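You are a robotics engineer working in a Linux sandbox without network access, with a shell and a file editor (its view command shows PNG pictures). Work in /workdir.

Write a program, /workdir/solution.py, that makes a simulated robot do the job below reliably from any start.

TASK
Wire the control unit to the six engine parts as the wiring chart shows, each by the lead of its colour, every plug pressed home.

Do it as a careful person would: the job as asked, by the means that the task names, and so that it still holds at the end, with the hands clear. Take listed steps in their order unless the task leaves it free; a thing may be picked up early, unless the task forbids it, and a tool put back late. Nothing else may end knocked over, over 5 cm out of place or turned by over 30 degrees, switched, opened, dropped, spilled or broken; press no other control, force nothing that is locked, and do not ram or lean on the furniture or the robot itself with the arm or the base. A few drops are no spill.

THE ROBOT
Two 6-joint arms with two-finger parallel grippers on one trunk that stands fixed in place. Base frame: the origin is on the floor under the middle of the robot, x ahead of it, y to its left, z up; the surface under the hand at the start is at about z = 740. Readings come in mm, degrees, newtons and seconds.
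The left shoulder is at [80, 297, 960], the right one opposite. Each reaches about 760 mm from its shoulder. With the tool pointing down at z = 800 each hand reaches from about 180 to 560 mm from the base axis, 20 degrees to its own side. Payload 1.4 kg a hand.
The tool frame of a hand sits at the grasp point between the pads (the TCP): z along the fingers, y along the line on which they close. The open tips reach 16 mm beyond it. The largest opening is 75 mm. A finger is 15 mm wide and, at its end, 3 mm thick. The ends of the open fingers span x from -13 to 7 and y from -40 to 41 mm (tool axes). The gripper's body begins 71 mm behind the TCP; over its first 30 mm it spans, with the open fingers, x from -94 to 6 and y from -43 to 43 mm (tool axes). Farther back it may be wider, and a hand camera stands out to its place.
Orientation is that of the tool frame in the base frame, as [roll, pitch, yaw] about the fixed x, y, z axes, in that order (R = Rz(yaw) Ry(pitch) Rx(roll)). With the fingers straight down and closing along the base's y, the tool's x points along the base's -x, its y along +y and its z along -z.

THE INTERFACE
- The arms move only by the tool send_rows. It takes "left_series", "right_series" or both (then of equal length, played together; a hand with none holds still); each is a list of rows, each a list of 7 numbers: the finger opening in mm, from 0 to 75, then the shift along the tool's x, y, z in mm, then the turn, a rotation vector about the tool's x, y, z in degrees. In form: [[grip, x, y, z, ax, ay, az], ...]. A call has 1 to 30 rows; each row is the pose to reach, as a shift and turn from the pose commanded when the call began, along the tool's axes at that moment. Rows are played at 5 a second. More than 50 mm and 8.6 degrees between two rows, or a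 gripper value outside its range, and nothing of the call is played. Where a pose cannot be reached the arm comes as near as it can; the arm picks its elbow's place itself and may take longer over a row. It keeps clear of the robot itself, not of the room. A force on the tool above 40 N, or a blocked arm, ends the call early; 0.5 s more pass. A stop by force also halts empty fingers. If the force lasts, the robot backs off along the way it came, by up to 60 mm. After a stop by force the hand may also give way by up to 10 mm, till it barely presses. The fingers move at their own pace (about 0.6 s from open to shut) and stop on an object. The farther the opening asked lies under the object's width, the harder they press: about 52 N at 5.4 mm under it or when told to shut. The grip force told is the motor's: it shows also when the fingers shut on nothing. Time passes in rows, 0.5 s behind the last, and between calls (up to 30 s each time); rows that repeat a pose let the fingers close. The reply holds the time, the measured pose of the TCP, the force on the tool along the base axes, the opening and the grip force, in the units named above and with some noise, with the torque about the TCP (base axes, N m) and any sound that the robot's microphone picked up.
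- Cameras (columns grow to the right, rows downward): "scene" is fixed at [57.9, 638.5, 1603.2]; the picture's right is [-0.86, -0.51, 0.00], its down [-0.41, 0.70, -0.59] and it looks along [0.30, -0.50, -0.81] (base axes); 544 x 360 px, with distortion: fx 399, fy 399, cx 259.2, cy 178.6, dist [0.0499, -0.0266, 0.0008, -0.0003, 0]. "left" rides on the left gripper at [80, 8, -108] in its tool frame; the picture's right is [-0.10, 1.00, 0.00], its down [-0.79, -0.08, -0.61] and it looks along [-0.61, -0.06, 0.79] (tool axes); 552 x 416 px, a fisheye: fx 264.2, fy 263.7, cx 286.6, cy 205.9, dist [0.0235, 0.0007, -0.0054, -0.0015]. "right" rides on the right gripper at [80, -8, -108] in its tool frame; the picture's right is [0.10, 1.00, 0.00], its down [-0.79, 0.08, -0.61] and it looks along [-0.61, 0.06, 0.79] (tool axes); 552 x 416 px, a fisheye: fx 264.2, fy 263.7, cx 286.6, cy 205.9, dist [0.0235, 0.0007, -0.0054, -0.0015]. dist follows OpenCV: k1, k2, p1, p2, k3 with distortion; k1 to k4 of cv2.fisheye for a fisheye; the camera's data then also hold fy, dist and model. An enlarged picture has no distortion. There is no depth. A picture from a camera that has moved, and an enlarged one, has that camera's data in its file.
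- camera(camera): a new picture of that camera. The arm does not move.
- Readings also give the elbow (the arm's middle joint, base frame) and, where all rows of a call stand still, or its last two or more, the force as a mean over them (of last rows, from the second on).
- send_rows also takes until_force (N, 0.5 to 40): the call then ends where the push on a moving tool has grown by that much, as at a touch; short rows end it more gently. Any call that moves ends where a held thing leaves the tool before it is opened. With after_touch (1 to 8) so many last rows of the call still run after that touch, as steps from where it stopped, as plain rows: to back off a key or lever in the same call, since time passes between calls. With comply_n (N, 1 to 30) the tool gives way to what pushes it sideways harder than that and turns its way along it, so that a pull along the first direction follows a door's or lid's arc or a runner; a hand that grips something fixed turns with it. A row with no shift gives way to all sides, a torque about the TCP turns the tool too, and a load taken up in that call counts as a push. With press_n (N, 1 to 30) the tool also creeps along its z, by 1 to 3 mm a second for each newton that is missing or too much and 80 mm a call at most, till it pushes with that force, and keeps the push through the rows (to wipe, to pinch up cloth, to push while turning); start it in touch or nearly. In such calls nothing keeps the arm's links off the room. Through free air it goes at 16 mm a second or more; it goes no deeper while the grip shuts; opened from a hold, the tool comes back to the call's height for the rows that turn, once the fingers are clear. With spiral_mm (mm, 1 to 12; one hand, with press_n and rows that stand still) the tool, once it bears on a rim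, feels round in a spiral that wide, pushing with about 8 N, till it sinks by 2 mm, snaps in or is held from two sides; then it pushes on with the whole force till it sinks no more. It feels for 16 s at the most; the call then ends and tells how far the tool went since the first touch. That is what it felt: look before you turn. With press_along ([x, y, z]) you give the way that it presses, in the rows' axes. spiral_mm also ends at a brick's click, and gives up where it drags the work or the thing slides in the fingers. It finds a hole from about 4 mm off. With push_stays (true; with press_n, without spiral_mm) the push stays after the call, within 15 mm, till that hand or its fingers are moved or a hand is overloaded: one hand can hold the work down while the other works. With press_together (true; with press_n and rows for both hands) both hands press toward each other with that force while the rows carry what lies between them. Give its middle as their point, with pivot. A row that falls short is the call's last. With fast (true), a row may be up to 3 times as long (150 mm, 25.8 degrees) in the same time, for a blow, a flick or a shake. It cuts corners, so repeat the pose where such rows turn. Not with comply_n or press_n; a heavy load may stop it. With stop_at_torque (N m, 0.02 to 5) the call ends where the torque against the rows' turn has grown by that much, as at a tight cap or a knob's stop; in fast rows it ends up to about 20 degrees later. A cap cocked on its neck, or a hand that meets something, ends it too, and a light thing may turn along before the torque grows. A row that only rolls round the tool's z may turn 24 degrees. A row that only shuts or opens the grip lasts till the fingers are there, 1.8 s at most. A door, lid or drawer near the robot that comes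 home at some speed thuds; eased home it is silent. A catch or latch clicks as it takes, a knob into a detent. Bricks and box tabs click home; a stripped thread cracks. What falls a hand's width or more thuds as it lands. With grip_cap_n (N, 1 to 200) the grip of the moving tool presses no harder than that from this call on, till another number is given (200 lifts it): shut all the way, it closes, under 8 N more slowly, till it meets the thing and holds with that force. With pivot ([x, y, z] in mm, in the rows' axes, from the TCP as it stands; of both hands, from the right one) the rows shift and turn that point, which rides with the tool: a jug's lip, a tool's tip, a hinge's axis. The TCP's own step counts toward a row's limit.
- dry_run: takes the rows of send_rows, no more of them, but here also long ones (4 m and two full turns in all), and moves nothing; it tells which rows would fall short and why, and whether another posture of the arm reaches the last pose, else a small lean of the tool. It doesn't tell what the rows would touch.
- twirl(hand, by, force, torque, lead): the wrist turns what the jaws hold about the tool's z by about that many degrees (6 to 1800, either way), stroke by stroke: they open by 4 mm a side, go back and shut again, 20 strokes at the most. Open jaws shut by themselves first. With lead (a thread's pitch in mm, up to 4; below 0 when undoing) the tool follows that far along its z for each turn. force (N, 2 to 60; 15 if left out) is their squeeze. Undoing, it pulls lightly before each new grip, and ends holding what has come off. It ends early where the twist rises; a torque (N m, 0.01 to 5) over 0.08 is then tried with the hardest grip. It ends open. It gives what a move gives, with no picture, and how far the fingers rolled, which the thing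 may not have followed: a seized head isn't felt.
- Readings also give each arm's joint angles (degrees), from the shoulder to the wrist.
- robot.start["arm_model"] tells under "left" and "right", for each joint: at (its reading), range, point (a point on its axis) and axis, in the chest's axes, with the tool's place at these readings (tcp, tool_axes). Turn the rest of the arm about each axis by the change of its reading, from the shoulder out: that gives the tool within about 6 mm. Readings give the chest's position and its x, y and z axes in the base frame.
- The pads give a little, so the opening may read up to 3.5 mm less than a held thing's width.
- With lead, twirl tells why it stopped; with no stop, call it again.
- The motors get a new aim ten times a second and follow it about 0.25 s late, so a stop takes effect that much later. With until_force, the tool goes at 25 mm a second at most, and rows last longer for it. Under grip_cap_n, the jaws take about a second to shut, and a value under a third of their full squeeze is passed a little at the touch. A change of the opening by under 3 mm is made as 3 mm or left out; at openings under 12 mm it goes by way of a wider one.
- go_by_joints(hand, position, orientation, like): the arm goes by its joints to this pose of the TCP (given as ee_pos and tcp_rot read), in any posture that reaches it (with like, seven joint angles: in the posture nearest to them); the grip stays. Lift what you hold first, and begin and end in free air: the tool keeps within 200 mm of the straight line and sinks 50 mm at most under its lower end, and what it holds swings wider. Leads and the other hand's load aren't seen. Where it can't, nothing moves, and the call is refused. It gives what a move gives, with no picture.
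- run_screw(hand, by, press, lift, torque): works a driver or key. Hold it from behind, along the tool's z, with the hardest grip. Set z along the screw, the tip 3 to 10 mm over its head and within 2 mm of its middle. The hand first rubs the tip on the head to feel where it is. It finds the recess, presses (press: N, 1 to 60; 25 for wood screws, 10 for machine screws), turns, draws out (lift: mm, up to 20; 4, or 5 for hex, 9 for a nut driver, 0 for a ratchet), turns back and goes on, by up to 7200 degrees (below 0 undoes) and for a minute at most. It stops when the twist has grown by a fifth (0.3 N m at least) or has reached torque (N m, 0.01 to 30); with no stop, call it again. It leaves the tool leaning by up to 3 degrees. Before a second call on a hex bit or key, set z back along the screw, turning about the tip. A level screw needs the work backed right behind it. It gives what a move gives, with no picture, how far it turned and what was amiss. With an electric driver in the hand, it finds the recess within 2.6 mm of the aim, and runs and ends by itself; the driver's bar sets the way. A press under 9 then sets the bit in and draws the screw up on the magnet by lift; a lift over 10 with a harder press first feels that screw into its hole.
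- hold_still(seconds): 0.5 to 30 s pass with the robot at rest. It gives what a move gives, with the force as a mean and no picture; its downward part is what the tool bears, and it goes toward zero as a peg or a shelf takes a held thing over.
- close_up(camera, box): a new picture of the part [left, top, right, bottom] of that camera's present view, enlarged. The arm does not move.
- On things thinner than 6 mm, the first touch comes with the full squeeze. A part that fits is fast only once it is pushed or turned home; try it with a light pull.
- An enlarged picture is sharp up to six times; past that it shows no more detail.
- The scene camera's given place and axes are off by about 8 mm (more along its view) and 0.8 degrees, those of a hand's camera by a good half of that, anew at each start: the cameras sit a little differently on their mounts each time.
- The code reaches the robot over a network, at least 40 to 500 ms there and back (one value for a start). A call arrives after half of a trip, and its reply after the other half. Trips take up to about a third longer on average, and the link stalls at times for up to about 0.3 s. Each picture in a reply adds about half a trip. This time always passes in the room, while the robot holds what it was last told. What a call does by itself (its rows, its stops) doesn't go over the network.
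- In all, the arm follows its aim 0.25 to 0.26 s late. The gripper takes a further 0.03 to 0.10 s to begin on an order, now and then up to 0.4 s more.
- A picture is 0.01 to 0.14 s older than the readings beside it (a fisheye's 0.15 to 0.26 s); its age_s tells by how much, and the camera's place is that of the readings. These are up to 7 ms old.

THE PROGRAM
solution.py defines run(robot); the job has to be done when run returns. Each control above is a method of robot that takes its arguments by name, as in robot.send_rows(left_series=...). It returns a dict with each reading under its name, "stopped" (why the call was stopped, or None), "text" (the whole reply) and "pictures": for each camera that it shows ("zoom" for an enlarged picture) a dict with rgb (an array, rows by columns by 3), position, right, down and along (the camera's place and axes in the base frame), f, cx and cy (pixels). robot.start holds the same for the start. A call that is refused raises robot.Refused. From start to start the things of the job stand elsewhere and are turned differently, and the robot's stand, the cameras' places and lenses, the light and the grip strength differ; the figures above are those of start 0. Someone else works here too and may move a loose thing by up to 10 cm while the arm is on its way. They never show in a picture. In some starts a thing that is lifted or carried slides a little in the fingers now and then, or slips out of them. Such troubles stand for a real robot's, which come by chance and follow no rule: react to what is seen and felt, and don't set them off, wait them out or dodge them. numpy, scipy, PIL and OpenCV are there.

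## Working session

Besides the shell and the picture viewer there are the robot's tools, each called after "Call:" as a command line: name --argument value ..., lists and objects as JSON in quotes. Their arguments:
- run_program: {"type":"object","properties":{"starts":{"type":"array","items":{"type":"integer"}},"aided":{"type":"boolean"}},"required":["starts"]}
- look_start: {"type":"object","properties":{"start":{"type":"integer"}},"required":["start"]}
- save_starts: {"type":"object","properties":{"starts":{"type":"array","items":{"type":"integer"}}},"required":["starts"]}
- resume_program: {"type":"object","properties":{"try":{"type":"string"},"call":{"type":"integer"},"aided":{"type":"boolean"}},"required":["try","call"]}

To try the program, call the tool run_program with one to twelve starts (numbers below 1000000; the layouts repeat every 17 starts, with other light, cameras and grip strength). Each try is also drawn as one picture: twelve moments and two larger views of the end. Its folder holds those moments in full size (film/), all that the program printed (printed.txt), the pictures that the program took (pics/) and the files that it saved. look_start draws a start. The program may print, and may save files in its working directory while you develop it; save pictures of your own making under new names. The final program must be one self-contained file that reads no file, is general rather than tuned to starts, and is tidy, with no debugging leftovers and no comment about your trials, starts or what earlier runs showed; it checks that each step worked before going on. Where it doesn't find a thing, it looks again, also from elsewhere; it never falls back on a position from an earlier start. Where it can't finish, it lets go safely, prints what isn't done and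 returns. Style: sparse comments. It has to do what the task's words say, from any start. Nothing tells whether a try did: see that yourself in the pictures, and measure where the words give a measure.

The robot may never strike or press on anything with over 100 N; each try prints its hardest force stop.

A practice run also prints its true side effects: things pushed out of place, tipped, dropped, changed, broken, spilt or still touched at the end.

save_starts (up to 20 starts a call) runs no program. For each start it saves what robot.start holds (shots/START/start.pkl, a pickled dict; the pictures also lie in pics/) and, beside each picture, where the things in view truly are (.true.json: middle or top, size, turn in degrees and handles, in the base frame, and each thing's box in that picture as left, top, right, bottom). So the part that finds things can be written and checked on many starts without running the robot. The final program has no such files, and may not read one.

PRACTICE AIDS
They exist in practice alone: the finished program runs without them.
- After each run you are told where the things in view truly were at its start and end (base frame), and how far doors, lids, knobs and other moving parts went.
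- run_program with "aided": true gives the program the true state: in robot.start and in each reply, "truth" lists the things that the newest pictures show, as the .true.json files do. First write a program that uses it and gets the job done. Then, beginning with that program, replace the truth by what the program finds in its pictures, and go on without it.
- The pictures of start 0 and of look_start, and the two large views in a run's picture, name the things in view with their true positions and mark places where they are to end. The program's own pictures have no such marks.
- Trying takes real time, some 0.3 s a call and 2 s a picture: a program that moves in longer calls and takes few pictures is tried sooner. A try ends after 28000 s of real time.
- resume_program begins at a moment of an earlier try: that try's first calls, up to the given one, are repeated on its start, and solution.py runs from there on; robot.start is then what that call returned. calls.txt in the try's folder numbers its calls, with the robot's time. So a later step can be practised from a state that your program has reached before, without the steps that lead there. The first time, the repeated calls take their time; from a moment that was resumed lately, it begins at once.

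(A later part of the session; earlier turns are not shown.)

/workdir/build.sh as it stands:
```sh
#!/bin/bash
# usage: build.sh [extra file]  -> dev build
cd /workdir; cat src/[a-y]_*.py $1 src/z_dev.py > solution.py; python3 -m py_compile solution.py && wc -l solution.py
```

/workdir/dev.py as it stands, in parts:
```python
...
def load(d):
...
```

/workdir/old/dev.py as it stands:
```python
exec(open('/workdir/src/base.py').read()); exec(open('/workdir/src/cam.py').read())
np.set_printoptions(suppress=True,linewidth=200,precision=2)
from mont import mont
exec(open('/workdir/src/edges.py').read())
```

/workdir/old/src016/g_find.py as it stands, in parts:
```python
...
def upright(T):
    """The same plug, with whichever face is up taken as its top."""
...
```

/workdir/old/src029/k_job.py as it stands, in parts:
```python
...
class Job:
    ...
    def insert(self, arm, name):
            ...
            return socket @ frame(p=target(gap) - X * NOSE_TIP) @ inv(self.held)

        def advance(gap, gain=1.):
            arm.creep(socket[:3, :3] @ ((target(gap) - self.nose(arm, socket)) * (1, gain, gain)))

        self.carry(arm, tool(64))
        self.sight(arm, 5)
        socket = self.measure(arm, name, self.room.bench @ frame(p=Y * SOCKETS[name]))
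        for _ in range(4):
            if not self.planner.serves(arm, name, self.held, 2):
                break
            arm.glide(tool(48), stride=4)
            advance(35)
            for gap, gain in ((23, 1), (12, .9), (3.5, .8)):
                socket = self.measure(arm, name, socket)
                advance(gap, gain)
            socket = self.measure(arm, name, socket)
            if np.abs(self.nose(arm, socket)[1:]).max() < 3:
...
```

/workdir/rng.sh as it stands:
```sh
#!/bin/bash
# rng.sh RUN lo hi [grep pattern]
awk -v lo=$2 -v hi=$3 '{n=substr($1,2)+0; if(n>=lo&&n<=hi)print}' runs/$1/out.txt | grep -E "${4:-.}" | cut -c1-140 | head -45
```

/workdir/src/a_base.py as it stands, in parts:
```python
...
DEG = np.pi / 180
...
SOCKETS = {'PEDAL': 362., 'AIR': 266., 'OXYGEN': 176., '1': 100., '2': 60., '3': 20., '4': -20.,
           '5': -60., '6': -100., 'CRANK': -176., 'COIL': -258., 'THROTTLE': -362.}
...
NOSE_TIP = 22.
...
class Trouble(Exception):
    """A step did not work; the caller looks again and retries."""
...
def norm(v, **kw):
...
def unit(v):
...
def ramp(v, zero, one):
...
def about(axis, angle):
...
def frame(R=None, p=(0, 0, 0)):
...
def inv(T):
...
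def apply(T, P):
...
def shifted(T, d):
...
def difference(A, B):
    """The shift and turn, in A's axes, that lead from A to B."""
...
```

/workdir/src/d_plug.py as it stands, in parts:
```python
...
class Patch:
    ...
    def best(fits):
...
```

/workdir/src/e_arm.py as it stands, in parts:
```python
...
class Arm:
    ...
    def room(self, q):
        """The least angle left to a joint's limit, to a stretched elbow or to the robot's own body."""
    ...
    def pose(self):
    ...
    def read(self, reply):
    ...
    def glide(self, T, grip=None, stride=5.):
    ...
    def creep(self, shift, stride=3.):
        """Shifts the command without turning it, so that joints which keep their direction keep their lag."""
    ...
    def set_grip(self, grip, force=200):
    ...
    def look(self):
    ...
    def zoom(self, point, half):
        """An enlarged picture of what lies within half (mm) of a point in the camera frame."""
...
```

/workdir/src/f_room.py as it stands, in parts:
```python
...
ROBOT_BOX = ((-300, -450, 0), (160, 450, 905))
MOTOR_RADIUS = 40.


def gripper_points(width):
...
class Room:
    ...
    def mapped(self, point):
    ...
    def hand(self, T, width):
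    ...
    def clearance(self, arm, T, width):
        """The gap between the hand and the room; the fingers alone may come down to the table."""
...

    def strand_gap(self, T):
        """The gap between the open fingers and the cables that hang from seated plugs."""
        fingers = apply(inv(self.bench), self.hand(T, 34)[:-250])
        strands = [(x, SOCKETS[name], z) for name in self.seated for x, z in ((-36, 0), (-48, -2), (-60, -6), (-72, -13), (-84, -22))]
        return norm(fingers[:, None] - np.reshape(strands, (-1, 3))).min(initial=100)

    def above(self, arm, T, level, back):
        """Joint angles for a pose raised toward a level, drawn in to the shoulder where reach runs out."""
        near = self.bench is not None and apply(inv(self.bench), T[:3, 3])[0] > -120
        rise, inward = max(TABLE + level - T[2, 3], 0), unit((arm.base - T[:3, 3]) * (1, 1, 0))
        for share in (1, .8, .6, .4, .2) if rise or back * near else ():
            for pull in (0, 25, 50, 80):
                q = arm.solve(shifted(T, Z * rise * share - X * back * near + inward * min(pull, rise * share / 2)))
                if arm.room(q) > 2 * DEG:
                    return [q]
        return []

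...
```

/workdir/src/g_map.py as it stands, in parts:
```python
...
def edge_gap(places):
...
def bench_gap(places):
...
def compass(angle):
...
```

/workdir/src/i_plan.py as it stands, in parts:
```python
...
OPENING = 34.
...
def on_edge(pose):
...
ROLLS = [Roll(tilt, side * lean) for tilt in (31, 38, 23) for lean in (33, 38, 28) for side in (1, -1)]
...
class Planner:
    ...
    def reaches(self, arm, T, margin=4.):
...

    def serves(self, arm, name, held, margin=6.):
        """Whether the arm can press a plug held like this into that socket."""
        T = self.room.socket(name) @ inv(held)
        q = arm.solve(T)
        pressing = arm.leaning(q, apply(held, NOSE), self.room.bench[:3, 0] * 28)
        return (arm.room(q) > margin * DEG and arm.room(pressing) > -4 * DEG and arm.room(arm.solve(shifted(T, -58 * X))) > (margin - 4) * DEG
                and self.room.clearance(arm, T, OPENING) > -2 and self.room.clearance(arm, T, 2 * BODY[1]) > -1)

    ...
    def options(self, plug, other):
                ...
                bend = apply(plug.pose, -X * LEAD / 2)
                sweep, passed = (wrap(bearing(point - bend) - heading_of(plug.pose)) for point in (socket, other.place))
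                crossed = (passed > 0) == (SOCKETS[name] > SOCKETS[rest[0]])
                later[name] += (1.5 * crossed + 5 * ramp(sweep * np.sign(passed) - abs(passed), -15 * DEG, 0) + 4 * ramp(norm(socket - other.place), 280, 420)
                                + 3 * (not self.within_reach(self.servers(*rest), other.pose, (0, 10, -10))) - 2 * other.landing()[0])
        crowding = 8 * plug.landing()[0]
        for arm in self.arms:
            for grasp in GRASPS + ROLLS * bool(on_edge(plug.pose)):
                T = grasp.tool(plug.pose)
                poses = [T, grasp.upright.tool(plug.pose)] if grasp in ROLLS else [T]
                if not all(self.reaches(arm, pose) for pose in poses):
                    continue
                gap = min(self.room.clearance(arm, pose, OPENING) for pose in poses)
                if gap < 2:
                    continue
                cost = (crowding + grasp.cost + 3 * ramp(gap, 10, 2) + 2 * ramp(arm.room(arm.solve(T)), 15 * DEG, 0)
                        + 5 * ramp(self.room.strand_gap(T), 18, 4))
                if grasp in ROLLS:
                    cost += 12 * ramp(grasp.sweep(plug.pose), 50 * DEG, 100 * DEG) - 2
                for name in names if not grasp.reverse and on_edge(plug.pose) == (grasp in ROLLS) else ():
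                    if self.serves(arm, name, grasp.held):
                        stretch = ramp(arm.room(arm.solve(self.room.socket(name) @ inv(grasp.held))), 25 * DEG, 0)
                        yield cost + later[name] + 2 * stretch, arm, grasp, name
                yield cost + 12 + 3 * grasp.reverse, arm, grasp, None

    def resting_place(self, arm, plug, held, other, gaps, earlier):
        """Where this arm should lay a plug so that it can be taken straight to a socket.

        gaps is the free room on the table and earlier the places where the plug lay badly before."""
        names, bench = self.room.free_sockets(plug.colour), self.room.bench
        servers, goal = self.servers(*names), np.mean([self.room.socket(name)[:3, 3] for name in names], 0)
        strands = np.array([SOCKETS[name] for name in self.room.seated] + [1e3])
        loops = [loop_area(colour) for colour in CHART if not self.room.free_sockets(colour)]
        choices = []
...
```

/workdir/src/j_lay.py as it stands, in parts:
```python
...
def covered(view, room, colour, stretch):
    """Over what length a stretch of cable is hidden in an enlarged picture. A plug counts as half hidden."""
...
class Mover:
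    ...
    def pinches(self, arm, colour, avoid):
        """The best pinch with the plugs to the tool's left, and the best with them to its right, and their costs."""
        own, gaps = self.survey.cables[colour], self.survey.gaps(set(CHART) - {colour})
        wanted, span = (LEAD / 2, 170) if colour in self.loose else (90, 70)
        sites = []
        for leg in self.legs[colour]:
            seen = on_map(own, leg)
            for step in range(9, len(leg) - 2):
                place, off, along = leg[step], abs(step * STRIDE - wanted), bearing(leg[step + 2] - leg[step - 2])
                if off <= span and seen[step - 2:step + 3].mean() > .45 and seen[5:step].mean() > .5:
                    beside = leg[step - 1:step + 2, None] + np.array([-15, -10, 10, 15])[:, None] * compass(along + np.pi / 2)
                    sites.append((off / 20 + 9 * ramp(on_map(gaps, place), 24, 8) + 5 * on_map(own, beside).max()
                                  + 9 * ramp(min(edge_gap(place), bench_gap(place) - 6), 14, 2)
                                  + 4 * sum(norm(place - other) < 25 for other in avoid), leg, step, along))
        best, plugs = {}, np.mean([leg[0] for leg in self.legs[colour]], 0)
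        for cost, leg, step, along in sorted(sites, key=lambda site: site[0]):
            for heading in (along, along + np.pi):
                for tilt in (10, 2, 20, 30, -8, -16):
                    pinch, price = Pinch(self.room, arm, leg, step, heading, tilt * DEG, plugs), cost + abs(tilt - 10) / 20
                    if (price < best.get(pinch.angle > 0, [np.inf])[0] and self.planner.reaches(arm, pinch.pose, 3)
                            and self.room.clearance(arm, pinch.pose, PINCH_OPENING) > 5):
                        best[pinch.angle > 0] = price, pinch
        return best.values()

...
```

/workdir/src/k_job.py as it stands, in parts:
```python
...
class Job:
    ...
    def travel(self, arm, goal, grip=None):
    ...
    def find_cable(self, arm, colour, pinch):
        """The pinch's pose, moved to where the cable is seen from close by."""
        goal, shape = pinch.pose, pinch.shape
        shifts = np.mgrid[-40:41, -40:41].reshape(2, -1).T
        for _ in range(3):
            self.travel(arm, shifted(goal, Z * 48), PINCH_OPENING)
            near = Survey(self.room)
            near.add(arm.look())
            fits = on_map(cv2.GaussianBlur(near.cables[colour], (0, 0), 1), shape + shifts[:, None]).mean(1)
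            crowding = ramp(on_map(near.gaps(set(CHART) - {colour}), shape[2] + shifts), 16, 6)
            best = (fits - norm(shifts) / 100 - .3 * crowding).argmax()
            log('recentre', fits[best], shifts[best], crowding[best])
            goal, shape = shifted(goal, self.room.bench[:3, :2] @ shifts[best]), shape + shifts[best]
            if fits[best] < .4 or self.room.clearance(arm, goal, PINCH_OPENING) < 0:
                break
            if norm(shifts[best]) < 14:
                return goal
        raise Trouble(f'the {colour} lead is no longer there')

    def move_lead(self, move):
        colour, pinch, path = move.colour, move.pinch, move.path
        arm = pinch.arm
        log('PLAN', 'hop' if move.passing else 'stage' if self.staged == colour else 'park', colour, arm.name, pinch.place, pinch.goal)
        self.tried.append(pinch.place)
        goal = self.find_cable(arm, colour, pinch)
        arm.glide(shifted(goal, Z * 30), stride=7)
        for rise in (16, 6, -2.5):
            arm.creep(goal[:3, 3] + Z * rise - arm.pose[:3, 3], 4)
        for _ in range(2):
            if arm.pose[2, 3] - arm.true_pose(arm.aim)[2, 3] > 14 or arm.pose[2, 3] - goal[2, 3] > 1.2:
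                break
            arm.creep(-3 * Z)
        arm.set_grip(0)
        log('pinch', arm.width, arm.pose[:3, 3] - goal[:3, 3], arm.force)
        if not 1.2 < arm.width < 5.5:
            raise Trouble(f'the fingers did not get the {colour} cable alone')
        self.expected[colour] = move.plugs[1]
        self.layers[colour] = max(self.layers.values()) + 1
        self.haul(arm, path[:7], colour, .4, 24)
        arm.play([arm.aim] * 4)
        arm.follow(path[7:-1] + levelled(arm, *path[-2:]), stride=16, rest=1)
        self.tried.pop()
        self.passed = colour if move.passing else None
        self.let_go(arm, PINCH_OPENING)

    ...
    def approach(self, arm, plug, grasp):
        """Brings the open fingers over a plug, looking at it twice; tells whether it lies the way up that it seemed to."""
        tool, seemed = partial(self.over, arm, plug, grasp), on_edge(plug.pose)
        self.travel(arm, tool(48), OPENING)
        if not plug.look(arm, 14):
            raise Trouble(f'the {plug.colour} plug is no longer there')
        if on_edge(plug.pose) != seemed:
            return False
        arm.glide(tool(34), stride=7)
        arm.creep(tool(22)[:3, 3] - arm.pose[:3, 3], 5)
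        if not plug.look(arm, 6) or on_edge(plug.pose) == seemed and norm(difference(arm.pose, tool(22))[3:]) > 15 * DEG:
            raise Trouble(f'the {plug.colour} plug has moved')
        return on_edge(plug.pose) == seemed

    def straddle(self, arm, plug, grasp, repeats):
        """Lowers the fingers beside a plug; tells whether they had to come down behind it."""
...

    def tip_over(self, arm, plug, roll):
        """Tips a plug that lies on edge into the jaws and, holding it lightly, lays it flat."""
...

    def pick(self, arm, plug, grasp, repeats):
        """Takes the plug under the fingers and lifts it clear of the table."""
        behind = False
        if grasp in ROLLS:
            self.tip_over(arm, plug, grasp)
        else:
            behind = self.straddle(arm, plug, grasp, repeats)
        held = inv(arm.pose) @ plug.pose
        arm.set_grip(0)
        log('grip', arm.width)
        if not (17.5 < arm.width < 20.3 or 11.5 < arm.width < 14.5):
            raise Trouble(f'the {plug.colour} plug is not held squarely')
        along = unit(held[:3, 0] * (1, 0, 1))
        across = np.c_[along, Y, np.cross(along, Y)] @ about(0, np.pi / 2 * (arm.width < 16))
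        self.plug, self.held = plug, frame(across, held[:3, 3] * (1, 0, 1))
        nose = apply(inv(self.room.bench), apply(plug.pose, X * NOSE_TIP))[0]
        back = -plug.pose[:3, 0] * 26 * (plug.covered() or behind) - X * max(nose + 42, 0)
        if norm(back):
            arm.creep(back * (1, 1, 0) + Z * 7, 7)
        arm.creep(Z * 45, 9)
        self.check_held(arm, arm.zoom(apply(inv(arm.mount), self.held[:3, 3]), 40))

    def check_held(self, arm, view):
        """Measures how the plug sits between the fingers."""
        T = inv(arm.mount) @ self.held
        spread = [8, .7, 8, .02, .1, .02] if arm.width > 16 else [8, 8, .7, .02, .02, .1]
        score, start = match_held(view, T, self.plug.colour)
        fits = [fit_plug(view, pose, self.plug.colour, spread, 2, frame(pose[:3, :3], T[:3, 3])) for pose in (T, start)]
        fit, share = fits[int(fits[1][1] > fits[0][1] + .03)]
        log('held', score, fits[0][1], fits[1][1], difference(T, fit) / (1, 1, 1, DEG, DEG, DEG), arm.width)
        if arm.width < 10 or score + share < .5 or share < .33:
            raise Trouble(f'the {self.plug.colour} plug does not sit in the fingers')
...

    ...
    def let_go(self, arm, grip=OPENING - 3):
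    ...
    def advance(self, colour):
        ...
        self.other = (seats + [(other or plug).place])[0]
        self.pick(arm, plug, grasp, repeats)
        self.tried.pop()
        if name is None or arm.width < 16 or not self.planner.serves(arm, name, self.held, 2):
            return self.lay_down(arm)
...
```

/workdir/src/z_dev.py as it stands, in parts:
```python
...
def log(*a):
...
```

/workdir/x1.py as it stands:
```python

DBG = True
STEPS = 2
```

View /workdir/v/m.png

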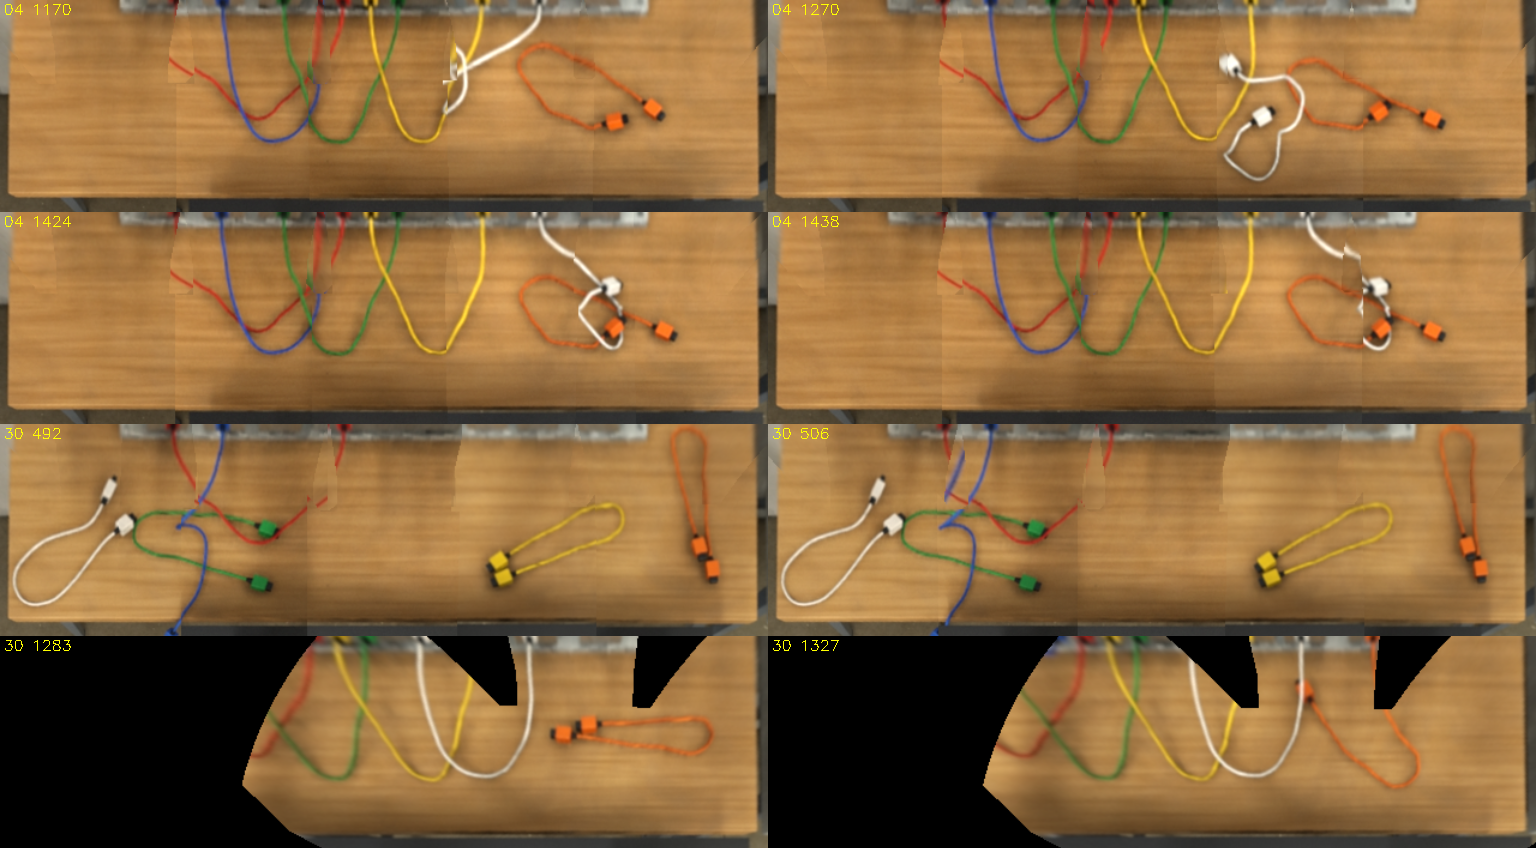

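```bash
cd /workdir && cat > t54.py <<'E'
import glob,re,sys,collections
W=collections.defaultdict(list); n=collections.Counter()
for b in sys.argv[1:]:
  for d in sorted(glob.glob(f'runs/{b}_*')):
    L=[l.split() for l in open(d+'/out.txt')]
    steps=[];cur=[]
    for l in L:
        if len(l)>1 and l[1]=='STEP': steps.append(cur);cur=[]
        cur.append(l)
    for s in steps+[cur]:
        plan=[l for l in s if len(l)>1 and l[1]=='PLAN']
        if not plan: continue
        p=' '.join(plan[-1]); t=' '.join(' '.join(l) for l in s)
        bad='pop' in t or 'caught' in t
        pin=[float(l[2]) for l in s if l[1]=='pinch']
        if plan[-1][2] in('stage','park','hop'):
            length=float(re.findall(r'\] \S+ (\S+)',p.split('(')[1])[0]); kind='whole' if length>=225 else 'end'
            if pin: W[kind,bad].append(pin[0])
        else: kind='plug'
        n[kind,bad]+=1
        if bad: print(d[5:],kind,p[:95],pin,'pop'*('pop' in t),'caught'*('caught' in t))
print(n)
import numpy as np
for k,v in W.items(): print(k,sorted(collections.Counter(np.round(np.array(v)*5)/5).items()).__repr__().replace('np.float64','').replace('(','').replace(')',''))
E
python3 t54.py 029 030 031 038
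```

```text
029_start43 end [775] PLAN stage green left [-90.96 216.11] ([-100. 25.] -70.0 65.0 15.1 16.03 -130.32 -130.32) [1.9] pop 
030_start45 whole [309] PLAN stage blue left [-209.98 -146.98] ([-115. 265.] -90.0 285.0 3.4 7.0 -86.43 -86.43) [2.4] pop 
030_start49 end [925] PLAN stage white right [-184.48 -236.16] ([-265. -245.] -60.0 120.0 1.5 4.77 14.59 14.59) [1.8] pop caught
030_start53 whole [1133] PLAN stage orange right [-162.68 -163.14] ([-190. -560.] 70.0 230.0 2.82 4.39 103.08 103 [2.4]  caught
030_start57 plug [179] PLAN red [-60.79 51.45] -9.96 left (31 False -20) PEDAL 3.78 [] pop 
031_start62 end [1438] PLAN stage blue left [-72.89 -51.43] ([-250. 70.] -90.0 90.0 0.5 9.68 -37.68 -37.68) [2.9]  caught
031_start62 plug [1864] PLAN blue [-63.17 356.91] 39.03 left (31 False 0) AIR 8.19 [] pop 
031_start70 plug [1211] PLAN orange [ -85.61 -338.64] -44.77 right (31 False 0) THROTTLE 2.16 [] pop 
031_start96 plug [517] PLAN blue [-126.99 8.06] -7.85 left (31 False 0) None 12.0 [] pop 
031_start96 end [617] PLAN stage blue left [-99.21 153.91] ([-175. 40.] -40.0 105.0 0.75 2.69 35.37 35.37) [2.5] pop 
031_start96 end [802] PLAN stage blue left [-163.28 126.61] ([-175. 55.] -40.0 120.0 1.5 3.24 -11.25 -11.25) [2.2]  caught
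031_start96 end [1452] PLAN stage orange right [-103.02 -361.5 ] ([-145. -380.] -50.0 90.0 0.0 4.99 -51.18 -51. [3.5]  caught
031_start96 end [1480] PLAN stage orange right [-131.46 -356.34] ([-130. -365.] -60.0 100.0 0.52 5.85 6.09 6.09 [3.8] pop 
031_start96 end [2187] PLAN stage blue left [-158.33 133.98] ([-205. 175.] 70.0 125.0 7.1 19.03 64.25 64.25) [2.8] pop 
038_start104 whole [1171] PLAN stage orange right [ -70.13 -229.08] ([-205. -140.] -70.0 250.0 1.75 3.97 -97.32 -9 [4.3] pop 
038_start104 end [1439] PLAN stage white right [ -36.98 -334.25] ([-115. -245.] -110.0 85.0 1.48 7.27 146.06 146 [1.6] pop 
038_start130 end [510] PLAN stage blue left [-180.05 294.09] ([-160. 10.] -10.0 70.0 1.0 2.89 44.07 44.07) [2.3] pop 
038_start130 plug [1329] PLAN orange [ -66.96 -256.14] 32.22 right (38 False 0) 5 8.19 [] pop caught
038_start147 plug [1818] PLAN blue [-91.05 431.58] 42.09 left (31 False 0) 1 0.84 []  caught
038_start63 plug [243] PLAN red [-69.13 58.12] 0.94 left (31 False 0) PEDAL 6.28 [] pop 
038_start63 end [325] PLAN stage red left [-64.52 392.02] ([-160. 160.] -30.0 85.0 0.75 1.16 -3.69 -3.69) [1.7]  caught
038_start63 end [360] PLAN stage red left [-111.64 450.83] ([-190. 310.] -50.0 160.0 4.2 5.05 -5.15 -5.15) [2.6] pop 
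038_start92 end [414] PLAN stage blue left [-97.73 87.13] ([-160. 25.] -30.0 85.0 2.32 4.14 7.05 7.05) [3.1] pop 
Counter({('plug', False): 774, ('whole', False): 643, ('end', False): 62, ('end', True): 13, ('plug', True): 7, ('whole', True): 3})
('whole', False) [0.0, 9, 0.4, 1, 0.8, 2, 1.6, 9, 1.8, 9, 2.0, 25, 2.2, 26, 2.4, 73, 2.6, 20, 2.8, 174, 3.0, 92, 3.2, 156, 3.4, 16, 3.6, 1, 4.8, 2, 5.0, 1, 25.6, 1]
('end', False) [0.0, 2, 0.2, 1, 0.8, 1, 1.6, 1, 1.8, 1, 2.0, 4, 2.2, 3, 2.4, 12, 2.6, 1, 2.8, 10, 3.0, 6, 3.2, 6, 3.8, 1, 4.0, 3, 6.4, 1]
('end', True) [1.6, 2, 1.8, 1, 2.0, 1, 2.2, 1, 2.4, 2, 2.6, 1, 2.8, 2, 3.2, 1, 3.6, 1, 3.8, 1]
('whole', True) [2.4, 2, 4.4, 1]
```

```bash
cd /workdir && cat > t55.py <<'E'
import glob,re,sys,collections
n=collections.Counter(); why=collections.Counter()
for b in sys.argv[1:]:
  for d in sorted(glob.glob(f'runs/{b}_*')):
    L=[l.split() for l in open(d+'/out.txt') if len(l.split())>1]
    steps=[];cur=[]
    for l in L:
        if l[1]=='STEP' and l[2]!='audit': steps.append(cur);cur=[]
        cur.append(l)
    steps.append(cur); out=[]
    for s in steps[1:]:
        plan=[l for l in s if l[1]=='PLAN']; t=' '.join(' '.join(l) for l in s); best=[l for l in s if l[1]=='best']
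        kind='none'
        if plan and plan[-1][2] in('stage','park','hop'):
            length=float(re.findall(r'\] \S+ (\S+)',' '.join(plan[-1]).split('(')[1])[0]); kind='whole' if length>=225 else 'end'
        elif plan: kind='lay' if plan[-1][-2]=='None' else 'direct'
        out.append((kind,'SEATED' in t,'TROUBLE' in t,'pop' in t or 'caught' in t,(float(best[-1][2]),best[-1][3]) if best else None,s[0][0]))
    for a,b2 in zip(out,out[1:]):
        if a[0] in('end','lay'): n[a[0],'pop' if a[3] else 'trouble' if a[2] else 'next seated' if b2[1] else 'next '+b2[0]]+=1
        if a[0]=='end' and a[4]: why['inf' if a[4][0]>99 else 'lay' if a[4][1]=='None' else 'direct>9','ok' if b2[1] and not a[2] else 'pop' if a[3] else 'no']+=1
        if a[0]=='direct': n['direct',int(min(a[4][0],12)//3*3),'seated' if a[1] else 'pop' if a[3] else 'no']+=1
for k in sorted(n,key=str): print(k,n[k])
print(sorted(why.items()))
E
python3 t55.py 029 030 031 038
```

```text
('direct', -3, 'no') 1
('direct', -3, 'seated') 5
('direct', 0, 'no') 46
('direct', 0, 'pop') 1
('direct', 0, 'seated') 412
('direct', 12, 'no') 3
('direct', 12, 'seated') 1
('direct', 3, 'no') 38
('direct', 3, 'pop') 1
('direct', 3, 'seated') 86
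('direct', 6, 'no') 37
('direct', 6, 'pop') 2
('direct', 6, 'seated') 27
('direct', 9, 'no') 9
('direct', 9, 'seated') 3
('end', 'next direct') 11
('end', 'next end') 8
('end', 'next lay') 3
('end', 'next none') 2
('end', 'next seated') 23
('end', 'pop') 13
('end', 'trouble') 15
('lay', 'next direct') 12
('lay', 'next end') 2
('lay', 'next lay') 17
('lay', 'next none') 1
('lay', 'next seated') 8
('lay', 'next whole') 2
('lay', 'pop') 1
('lay', 'trouble') 20
[(('direct>9', 'no'), 14), (('direct>9', 'ok'), 7), (('direct>9', 'pop'), 2), (('inf', 'no'), 11), (('inf', 'ok'), 10), (('inf', 'pop'), 10), (('lay', 'no'), 14), (('lay', 'ok'), 6), (('lay', 'pop'), 1)]
```

```bash
cd /workdir && cat > t56.py <<'E'
from dev import *
import re,collections
rows=[]
for b in sys.argv[1:]:
  for d in sorted(glob.glob(f'runs/{b}_*')):
    S=pickle.load(open(d+'/states.pkl','rb'))
    L=[l.split() for l in open(d+'/out.txt') if len(l.split())>1]
    steps=[];cur=[]
    for l in L:
        if l[1]=='STEP' and l[2]!='audit': steps.append(cur);cur=[]
        cur.append(l)
    steps.append(cur)
    for s in steps[1:]:
        plan=[l for l in s if l[1]=='PLAN']; t=' '.join(' '.join(l) for l in s)
        if not plan or plan[-1][2] in('stage','park','hop') or not any(l[1]=='grip' and float(l[2])>10 for l in s): continue
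        p=' '.join(plan[-1]); x,y,h=map(float,re.findall(r'-?\d+\.?\d*',p.split(plan[-1][2],1)[1])[:3])
        seated=S[int(s[0][0][1:-1])]['seated']
        if not seated: continue
        P=np.array([x,y])+np.linspace(-25,22,8)[:,None]*compass(h*DEG)
        Q=np.array([(xx,SOCKETS[n]) for n in seated for xx in range(-36,-101,-4)])
        D=norm(P[:,None]-Q).min()
        rows.append((D,'pop' in t or 'caught' in t,'SEATED' in t,d[5:],p[:70]))
for lo,hi in((0,5),(5,10),(10,15),(15,20),(20,30),(30,45),(45,999)):
    r=[x for x in rows if lo<=x[0]<hi]; print(lo,hi,len(r),'bad',sum(x[1] for x in r),'seated',sum(x[2] for x in r))
for x in rows:
    if x[1]: print(round(x[0]),x[3:])
E
python3 t56.py 029 030 031 038
```

```text
0 5 18 bad 4 seated 12
5 10 7 bad 0 seated 4
10 15 10 bad 0 seated 6
15 20 9 bad 0 seated 7
20 30 22 bad 0 seated 15
30 45 53 bad 0 seated 38
45 999 524 bad 3 seated 447
4 ('030_start57', '[179] PLAN red [-60.79 51.45] -9.96 left (31 False -20) PEDAL 3.78')
1 ('031_start62', '[1864] PLAN blue [-63.17 356.91] 39.03 left (31 False 0) AIR 8.19')
63 ('031_start70', '[1211] PLAN orange [ -85.61 -338.64] -44.77 right (31 False 0) THROTTL')
55 ('031_start96', '[517] PLAN blue [-126.99 8.06] -7.85 left (31 False 0) None 12.0')
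1 ('038_start130', '[1329] PLAN orange [ -66.96 -256.14] 32.22 right (38 False 0) 5 8.19')
54 ('038_start147', '[1818] PLAN blue [-91.05 431.58] 42.09 left (31 False 0) 1 0.84')
2 ('038_start63', '[243] PLAN red [-69.13 58.12] 0.94 left (31 False 0) PEDAL 6.28')
```

```bash
cd /workdir && for a in "92 580 660" "113 928 1040" "113 305 323" "130 552 650" ; do set -- $a; echo "== $1"; ./rng.sh 038_start$1 $2 $3 "PLAN|TROUBLE|HEARD|SEATED|inspect|best" | cut -c1-120 | head -24; done
```

```text
== 92
[588] inspect red 0.52 0.83 [304.94 262.7  754.67] [-128.32   16.11  -46.19]
[588] best 1.25 2
[588] PLAN red [-180.05  167.36] -128.32 left (31 False 0) 2 1.25
[590] inspect red 0.39 0.66 [302.18 261.39 751.24] [-130.42   11.58   86.7 ]
[590] TROUBLE the left arm cannot reach that far
[595] inspect red 0.51 0.82 [304.97 263.02 754.86] [-128.16   16.25  -46.16]
[595] best 4.23 2
[595] PLAN red [-180.02  167.69] -128.16 left (31 False 0) 2 4.23
[597] inspect red 0.37 0.59 [302.03 261.39 751.84] [-131.44   11.2    83.34]
[597] TROUBLE the left arm cannot reach that far
[602] inspect red 0.51 0.82 [304.83 263.74 754.61] [-128.23   16.29  -46.19]
[602] best 7.24 2
[602] PLAN red [-180.16  168.41] -128.23 left (31 False 0) 2 7.24
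[604] inspect red 0.42 0.62 [302.04 261.34 751.86] [-131.46   11.24   84.04]
[604] TROUBLE the left arm cannot reach that far
[609] inspect red 0.48 0.55 [306.08 262.78 752.76] [-133.22    4.24  -46.82]
[609] best 13.09 2
[620] PLAN stage red left [-93.36 232.2 ] ([-205.  265.] -70.0 110.0 1.0 2.52 -39.28 -39.28)
[643] inspect red 0.28 0.46 [316.1  319.68 751.26] [-18.85  -1.44 -81.21]
[643] best 19.78 None
[654] PLAN stage red left [-223.17  255.81] ([-145.  310.] -50.0 85.0 0.65 1.77 -79.32 -79.32)
[657] TROUBLE the red lead is no longer there
== 113
[928] HEARD snap
[930] SEATED COIL
[933] inspect white 0.73 0.83 [ 273.42 -143.04  751.26] [86.17 -3.03  3.82]
[933] best 3.51 6
[933] PLAN white [-210.25 -240.38] 86.17 right (31 False 20) 6 3.51
[935] inspect white 0.65 0.96 [ 269.99 -143.14  753.2 ] [ 84.22  -0.72 -47.02]
[935] TROUBLE the right arm cannot reach that far
[940] inspect white 0.73 0.82 [ 274.35 -144.16  750.59] [86.03 -2.62  3.56]
[940] best 6.52 6
[940] PLAN white [-209.32 -241.5 ] 86.03 right (31 False 20) 6 6.52
[942] inspect white 0.63 0.97 [ 270.14 -143.43  753.31] [ 84.25  -0.61 -47.17]
[942] TROUBLE the right arm cannot reach that far
[947] inspect white 0.76 1.0 [ 273.33 -144.6   753.53] [ 85.35  -1.12 -44.43]
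[947] best inf None
[958] PLAN stage white right [-221.16 -330.46] ([-175. -290.] -60.0 90.0 0.9 2.73 1.53 1.53)
[982] inspect white 0.63 1.0 [ 368.51 -253.43  750.87] [-77.05   0.17 -78.36]
[982] best 17.13 None
[993] PLAN stage white right [-131.48 -265.87] ([-190. -260.] -70.0 90.0 0.0 2.1 -14.99 -14.99)
[1011] inspect white 0.7 0.65 [ 374.05 -208.67  750.49] [-60.85  -1.84 -75.03]
[1011] best 12.32 6
[1022] PLAN stage white right [-137.38 -242.46] ([-175. -290.] -60.0 90.0 0.0 1.83 -19.53 -19.53)
== 113
[311] inspect blue 0.6 0.94 [460.21 382.58 747.69] [-32.72   1.81 -89.9 ]
[313] inspect blue 0.57 0.39 [336.5  122.78 751.61] [-111.43   -0.96  -77.3 ]
[313] best 6.18 1
[313] PLAN blue [-147.03   25.71] -111.43 left (23 roll -28) 1 6.18
[315] inspect blue 0.52 0.73 [330.9  118.94 754.13] [-118.25  -14.65   87.81]
[318] inspect blue 0.57 0.93 [332.6  121.44 756.4 ] [-117.94  -12.94   88.6 ]
[318] TROUBLE no room for the hand at the blue plug
[320] TROUBLE in recover the left arm stopped short: out of reach
[322] TROUBLE in recover the left arm stopped short: out of reach
== 130
[554] inspect blue 0.64 0.98 [466.97 271.07 754.47] [ 35.76 -17.17 -86.05]
[554] best 18.61 None
[554] PLAN blue [-16.38 173.89] 35.76 left (23 False 0) None 18.61
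[556] inspect blue 0.61 0.88 [470.4  272.4  753.18] [ 36.33 -18.19 -84.81]
[559] inspect blue 0.66 0.95 [472.16 274.41 752.97] [ 36.05 -17.89 -85.58]
[559] TROUBLE no room for the hand at the blue plug
[564] inspect blue 0.68 0.71 [274.46 254.63 746.65] [127.96  -1.8    0.03]
[578] inspect blue 0.6 1.0 [469.1  271.49 752.67] [ 36.34 -17.8  -84.61]
[578] best 19.44 None
[589] PLAN stage blue right [-136.14   12.06] ([-250. -260.] 50.0 225.0 0.0 5.01 115.61 115.61)
[613] inspect blue 0.71 0.78 [346.41 -27.97 748.01] [64.34 -2.2   0.94]
[614] inspect blue 0.57 0.48 [351.21  35.78 750.29] [ 43.03  -0.01 -87.3 ]
[614] best 8.38 1
[614] PLAN blue [-132.62  -61.16] 43.03 left (23 roll -33) 1 8.38
[616] inspect blue 0.6 0.67 [352.42  37.64 754.99] [ 49.57 -18.49  84.76]
[617] TROUBLE no room for the hand at the blue plug
[622] inspect blue 0.68 0.77 [346.88 -26.24 748.1 ] [64.74 -2.77  0.61]
[623] inspect blue 0.59 0.51 [349.85  37.36 753.42] [ 43.35  -0.72 -88.23]
[623] best 11.77 1
[623] PLAN blue [-133.98  -59.58] 43.35 left (23 roll -28) 1 11.77
[625] inspect blue 0.62 0.77 [352.36  38.08 754.5 ] [ 47.95 -14.09 -88.19]
[628] inspect blue 0.68 0.86 [352.75  37.37 754.37] [ 49.59 -17.47  89.82]
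[628] TROUBLE no room for the hand at the blue plug
[633] inspect blue 0.71 0.75 [347.63 -25.9  747.78] [64.43 -1.99  0.82]
```

```bash
cd /workdir && python3 - <<'E'
p='src/f_room.py'; s=open(p).read()
old=s[s.index("    def strand_gap(self, T):"):s.index("    def above(")]
new='''    def strands(self):
        """Points (bench frame) on the cables that hang from seated plugs."""
        return np.reshape([(x, SOCKETS[name], z) for name in self.seated for x, z in STRAND], (-1, 3))

    def strand_gap(self, T):
        """The gap between the open fingers and the hanging cables."""
        fingers = apply(inv(self.bench), self.hand(T, 34)[:-250])
        return norm(fingers[:, None] - self.strands()).min(initial=100)

    def overhang(self, places):
        """How far these places on the map are from lying under a hanging cable."""
        return norm(np.reshape(places, (-1, 1, 2)) - self.strands()[:, :2]).min(initial=100)

'''
s=s.replace(old,new)
s=s.replace("MOTOR_RADIUS = 40.\n","MOTOR_RADIUS = 40.\nSTRAND = ((-36, 0), (-48, -2), (-60, -6), (-72, -13), (-84, -22), (-96, -31))\n")
open(p,'w').write(s)

p='src/j_lay.py'; s=open(p).read()
old="""                                  + 9 * ramp(min(edge_gap(place), bench_gap(place) - 6), 14, 2)
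"""
new="""                                  + 9 * ramp(min(edge_gap(place), bench_gap(place) - 6), 14, 2) + 6 * ramp(self.room.overhang(place), 45, 15)
"""
assert old in s; s=s.replace(old,new); open(p,'w').write(s)

p='src/i_plan.py'; s=open(p).read()
old=s[s.index("                T = grasp.tool(plug.pose)\n                poses"):s.index("                cost = (crowding")]
new='''                T, gap = grasp.tool(plug.pose), self.leeway(arm, grasp, plug.pose)
                if gap < 2:
                    continue
'''
s=s.replace(old,new)
s=s.replace('''    def serves(self, arm, name, held, margin=6.):''','''    def leeway(self, arm, grasp, pose, margin=4.):
        """The hand's clearance as it takes a plug so; there is none where the arm does not reach."""
        poses = [grasp.tool(pose)] + ([grasp.upright.tool(pose)] if grasp in ROLLS else [])
        if not all(self.reaches(arm, T, margin) for T in poses):
            return -np.inf
        return min(self.room.clearance(arm, T, OPENING) for T in poses)

    def serves(self, arm, name, held, margin=6.):''')
s=s.replace('''    def resting_place(self''','''    def way_out(self, arm, pose):
        """The shift that draws a held plug out from under a hanging cable, or None if it lies free."""
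        places = self.room.mapped(apply(pose, np.outer(np.linspace(-25, 22, 8), X)))
        if self.room.overhang(places) > 7:
            return None
        ways = [np.r_[length * compass(angle * DEG), 5] for angle in range(90, 271, 30) for length in (35, 55)]
        ways = [way for way in ways if self.room.clearance(arm, shifted(arm.pose, way), OPENING) > 3 and self.reaches(arm, shifted(arm.pose, way), 0)]
        return max(ways, key=lambda way: min(self.room.overhang(places + way[:2]), 35) - 12 * unit(way) @ pose[:3, 0], default=None)

    def resting_place(self''')
open(p,'w').write(s)

p='src/k_job.py'; s=open(p).read()
old=s[s.index('        """Brings the open fingers over a plug'):s.index("    def straddle(")]
new='''        """Brings the open fingers over a plug, looking at it twice, and tells whether the grasp still suits it."""
        tool, seemed = partial(self.over, arm, plug, grasp), on_edge(plug.pose)

        def suits(reach):
            if not plug.look(arm, reach):
                raise Trouble(f'the {plug.colour} plug is no longer there')
            return on_edge(plug.pose) == seemed and self.planner.leeway(arm, grasp, plug.pose, -2) > -1

        self.travel(arm, tool(48), OPENING)
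        if not suits(14):
            return False
        arm.glide(tool(34), stride=7)
        arm.creep(tool(22)[:3, 3] - arm.pose[:3, 3], 5)
        return suits(6) and norm(difference(arm.pose, tool(22))[3:]) < 15 * DEG

'''
s=s.replace(old,new)
s=s.replace("        for _ in range(3):\n            cost, plug, other","        for _ in range(4):\n            cost, plug, other")
s=s.replace("if not 1.2 < arm.width < 5.5:","if not 1.2 < arm.width < 3.8:")
old=s[s.index("    def pick(self, arm, plug, grasp, repeats):"):s.index("    def check_held(")]
new='''    def pick(self, arm, plug, grasp, repeats):
        """Takes the plug under the fingers and lifts it; one under a hanging cable is only drawn out. Tells whether it is held."""
        behind = False
        if grasp in ROLLS:
            self.tip_over(arm, plug, grasp)
        else:
            behind = self.straddle(arm, plug, grasp, repeats)
        held = inv(arm.pose) @ plug.pose
        arm.set_grip(0)
        log('grip', arm.width)
        if not (17.5 < arm.width < 20.3 or 11.5 < arm.width < 14.5):
            raise Trouble(f'the {plug.colour} plug is not held squarely')
        way = self.planner.way_out(arm, plug.pose)
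        if way is not None and self.counts['drawn', plug.colour] < 3:
            log('TROUBLE draw', way)
            self.counts['drawn', plug.colour] += 1
            arm.creep(way, 5)
            self.let_go(arm)
            return False
        along = unit(held[:3, 0] * (1, 0, 1))
        across = np.c_[along, Y, np.cross(along, Y)] @ about(0, np.pi / 2 * (arm.width < 16))
        self.plug, self.held = plug, frame(across, held[:3, 3] * (1, 0, 1))
        nose = apply(inv(self.room.bench), apply(plug.pose, X * NOSE_TIP))[0]
        back = -plug.pose[:3, 0] * 26 * (plug.covered() or behind) - X * max(nose + 42, 0)
        if norm(back):
            arm.creep(back * (1, 1, 0) + Z * 7, 7)
        arm.creep(Z * 45, 9)
        self.check_held(arm, arm.zoom(apply(inv(arm.mount), self.held[:3, 3]), 40))
        return True

'''
s=s.replace(old,new)
s=s.replace("""        self.pick(arm, plug, grasp, repeats)
        self.tried.pop()
""","""        lifted = self.pick(arm, plug, grasp, repeats)
        self.tried.pop()
        if not lifted:
            return
""")
open(p,'w').write(s)
E
./build.sh x1.py; grep STEP runs/038_start63/out.txt | head -8 | tr '\n' ' '; printf "038_start63 239\n038_start147 593\n038_start113 438\n031_start62 530\n" > resume.txt
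```

```text
2337 solution.py
[26] STEP red [58] STEP red [73] STEP red [103] STEP red [135] STEP red [167] STEP red [198] STEP red [239] STEP red 
```

Call:
resume_program --try "038_start63" --call 239

```text
start 63: the program ran to its end; ended at 489 s after 36 calls; force stops 0; side effects: none; picture: runs/041_start63/film.png
truly, at the start (base frame, mm): blue lead middle [459.0, -252.0, 743.0]; blue plug middle [480.0, -124.0, 747.0], turned -20.0 degrees; blue plug middle [523.0, -139.0, 747.0], turned -20.0 degrees; red lead middle [482.0, -54.0, 743.0]; red plug middle [486.0, 52.0, 747.0], turned 21.0 degrees; red plug middle [529.0, 68.0, 747.0], turned 21.0 degrees; yellow lead middle [370.0, -322.0, 743.0]; yellow plug middle [303.0, -211.0, 747.0], turned 21.0 degrees; yellow plug middle [346.0, -194.0, 747.0], turned 21.0 degrees; green lead middle [280.0, 345.0, 743.0]; green plug middle [297.0, 216.0, 747.0], turned -162.0 degrees; green plug middle [341.0, 230.0, 747.0], turned -162.0 degrees; orange lead middle [328.0, 116.0, 743.0]; orange plug middle [286.0, -5.0, 747.0], turned -170.0 degrees; orange plug middle [331.0, 3.0, 747.0], turned -170.0 degrees; white lead middle [481.0, 296.0, 743.0]
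truly, at the end (base frame, mm): blue lead middle [459.0, -252.0, 743.0]; blue plug middle [482.0, -124.0, 747.0], turned -22.0 degrees; blue plug middle [523.0, -139.0, 747.0], turned -20.0 degrees; red lead middle [386.0, 98.0, 754.0]; red plug middle [484.0, 76.0, 747.0], turned -75.0 degrees; red plug middle [527.0, 99.0, 788.0], turned -87.0 degrees; yellow lead middle [370.0, -322.0, 743.0]; yellow plug middle [303.0, -211.0, 747.0], turned 21.0 degrees; yellow plug middle [346.0, -194.0, 747.0], turned 21.0 degrees; green lead middle [280.0, 346.0, 743.0]; green plug middle [294.0, 216.0, 747.0], turned -167.0 degrees; green plug middle [342.0, 232.0, 747.0], turned -162.0 degrees; orange lead middle [341.0, -508.0, 744.0]; orange plug middle [444.0, -414.0, 747.0], turned 98.0 degrees; orange plug middle [438.0, -475.0, 747.0], turned 107.0 degrees; white lead middle [352.0, 551.0, 743.0]
Not done: red plug in socket PEDAL, blue plug in socket AIR, green plug in socket OXYGEN, blue plug in socket 1, yellow plug in socket 3, green plug in socket 4, orange plug in socket 5, white plug in socket 6, yellow plug in socket CRANK, white plug in socket COIL, orange plug in socket THROTTLE.
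```

```bash
cd /workdir; cut -c1-110 runs/041_start63/out.txt | grep -vE "bench|nose|press|\] held" | head -40; python3 t52.py 041_start63 7 0.55 240 280
```

```text
[239] STEP red
[243] inspect red 0.43 0.81 [467.9  102.11 746.45] [ 0.9   0.25 -1.19]
[243] best 6.34 PEDAL
[243] PLAN red [-69.26  57.88] 0.9 left (31 False 0) PEDAL 6.34
[245] inspect red 0.5 0.89 [475.03 103.58 742.78] [ 1.31 -0.69 -0.48]
[248] inspect red 0.6 0.88 [475.77 103.09 743.32] [ 1.35 -0.6   0.04]
[253] down 0.0 0 0.0 [1.21 0.02 2.3 ] [-2.3  0.4  6.6]
[254] grip 19.1
[254] TROUBLE draw [-27.5  -47.63   5.  ]
[257] STEP red
[260] inspect red 0.47 0.78 [485.44  69.24 744.65] [18.58  0.25 -0.77]
[260] best 6.07 PEDAL
[260] PLAN red [-51.86  24.94] 18.58 left (31 False 20) PEDAL 6.07
[262] inspect red 0.57 0.79 [487.39  74.11 744.73] [19.76 -0.13  0.41]
[265] inspect red 0.56 0.83 [487.14  73.55 745.9 ] [20.5  -0.32 -1.88]
[270] down 0.0 0 0.0 [ 1.19 -0.55  1.5 ] [ 2.7 -3.   5. ]
[271] grip 20.4
[271] TROUBLE the red plug is not held squarely
[275] cpu 3.62
```

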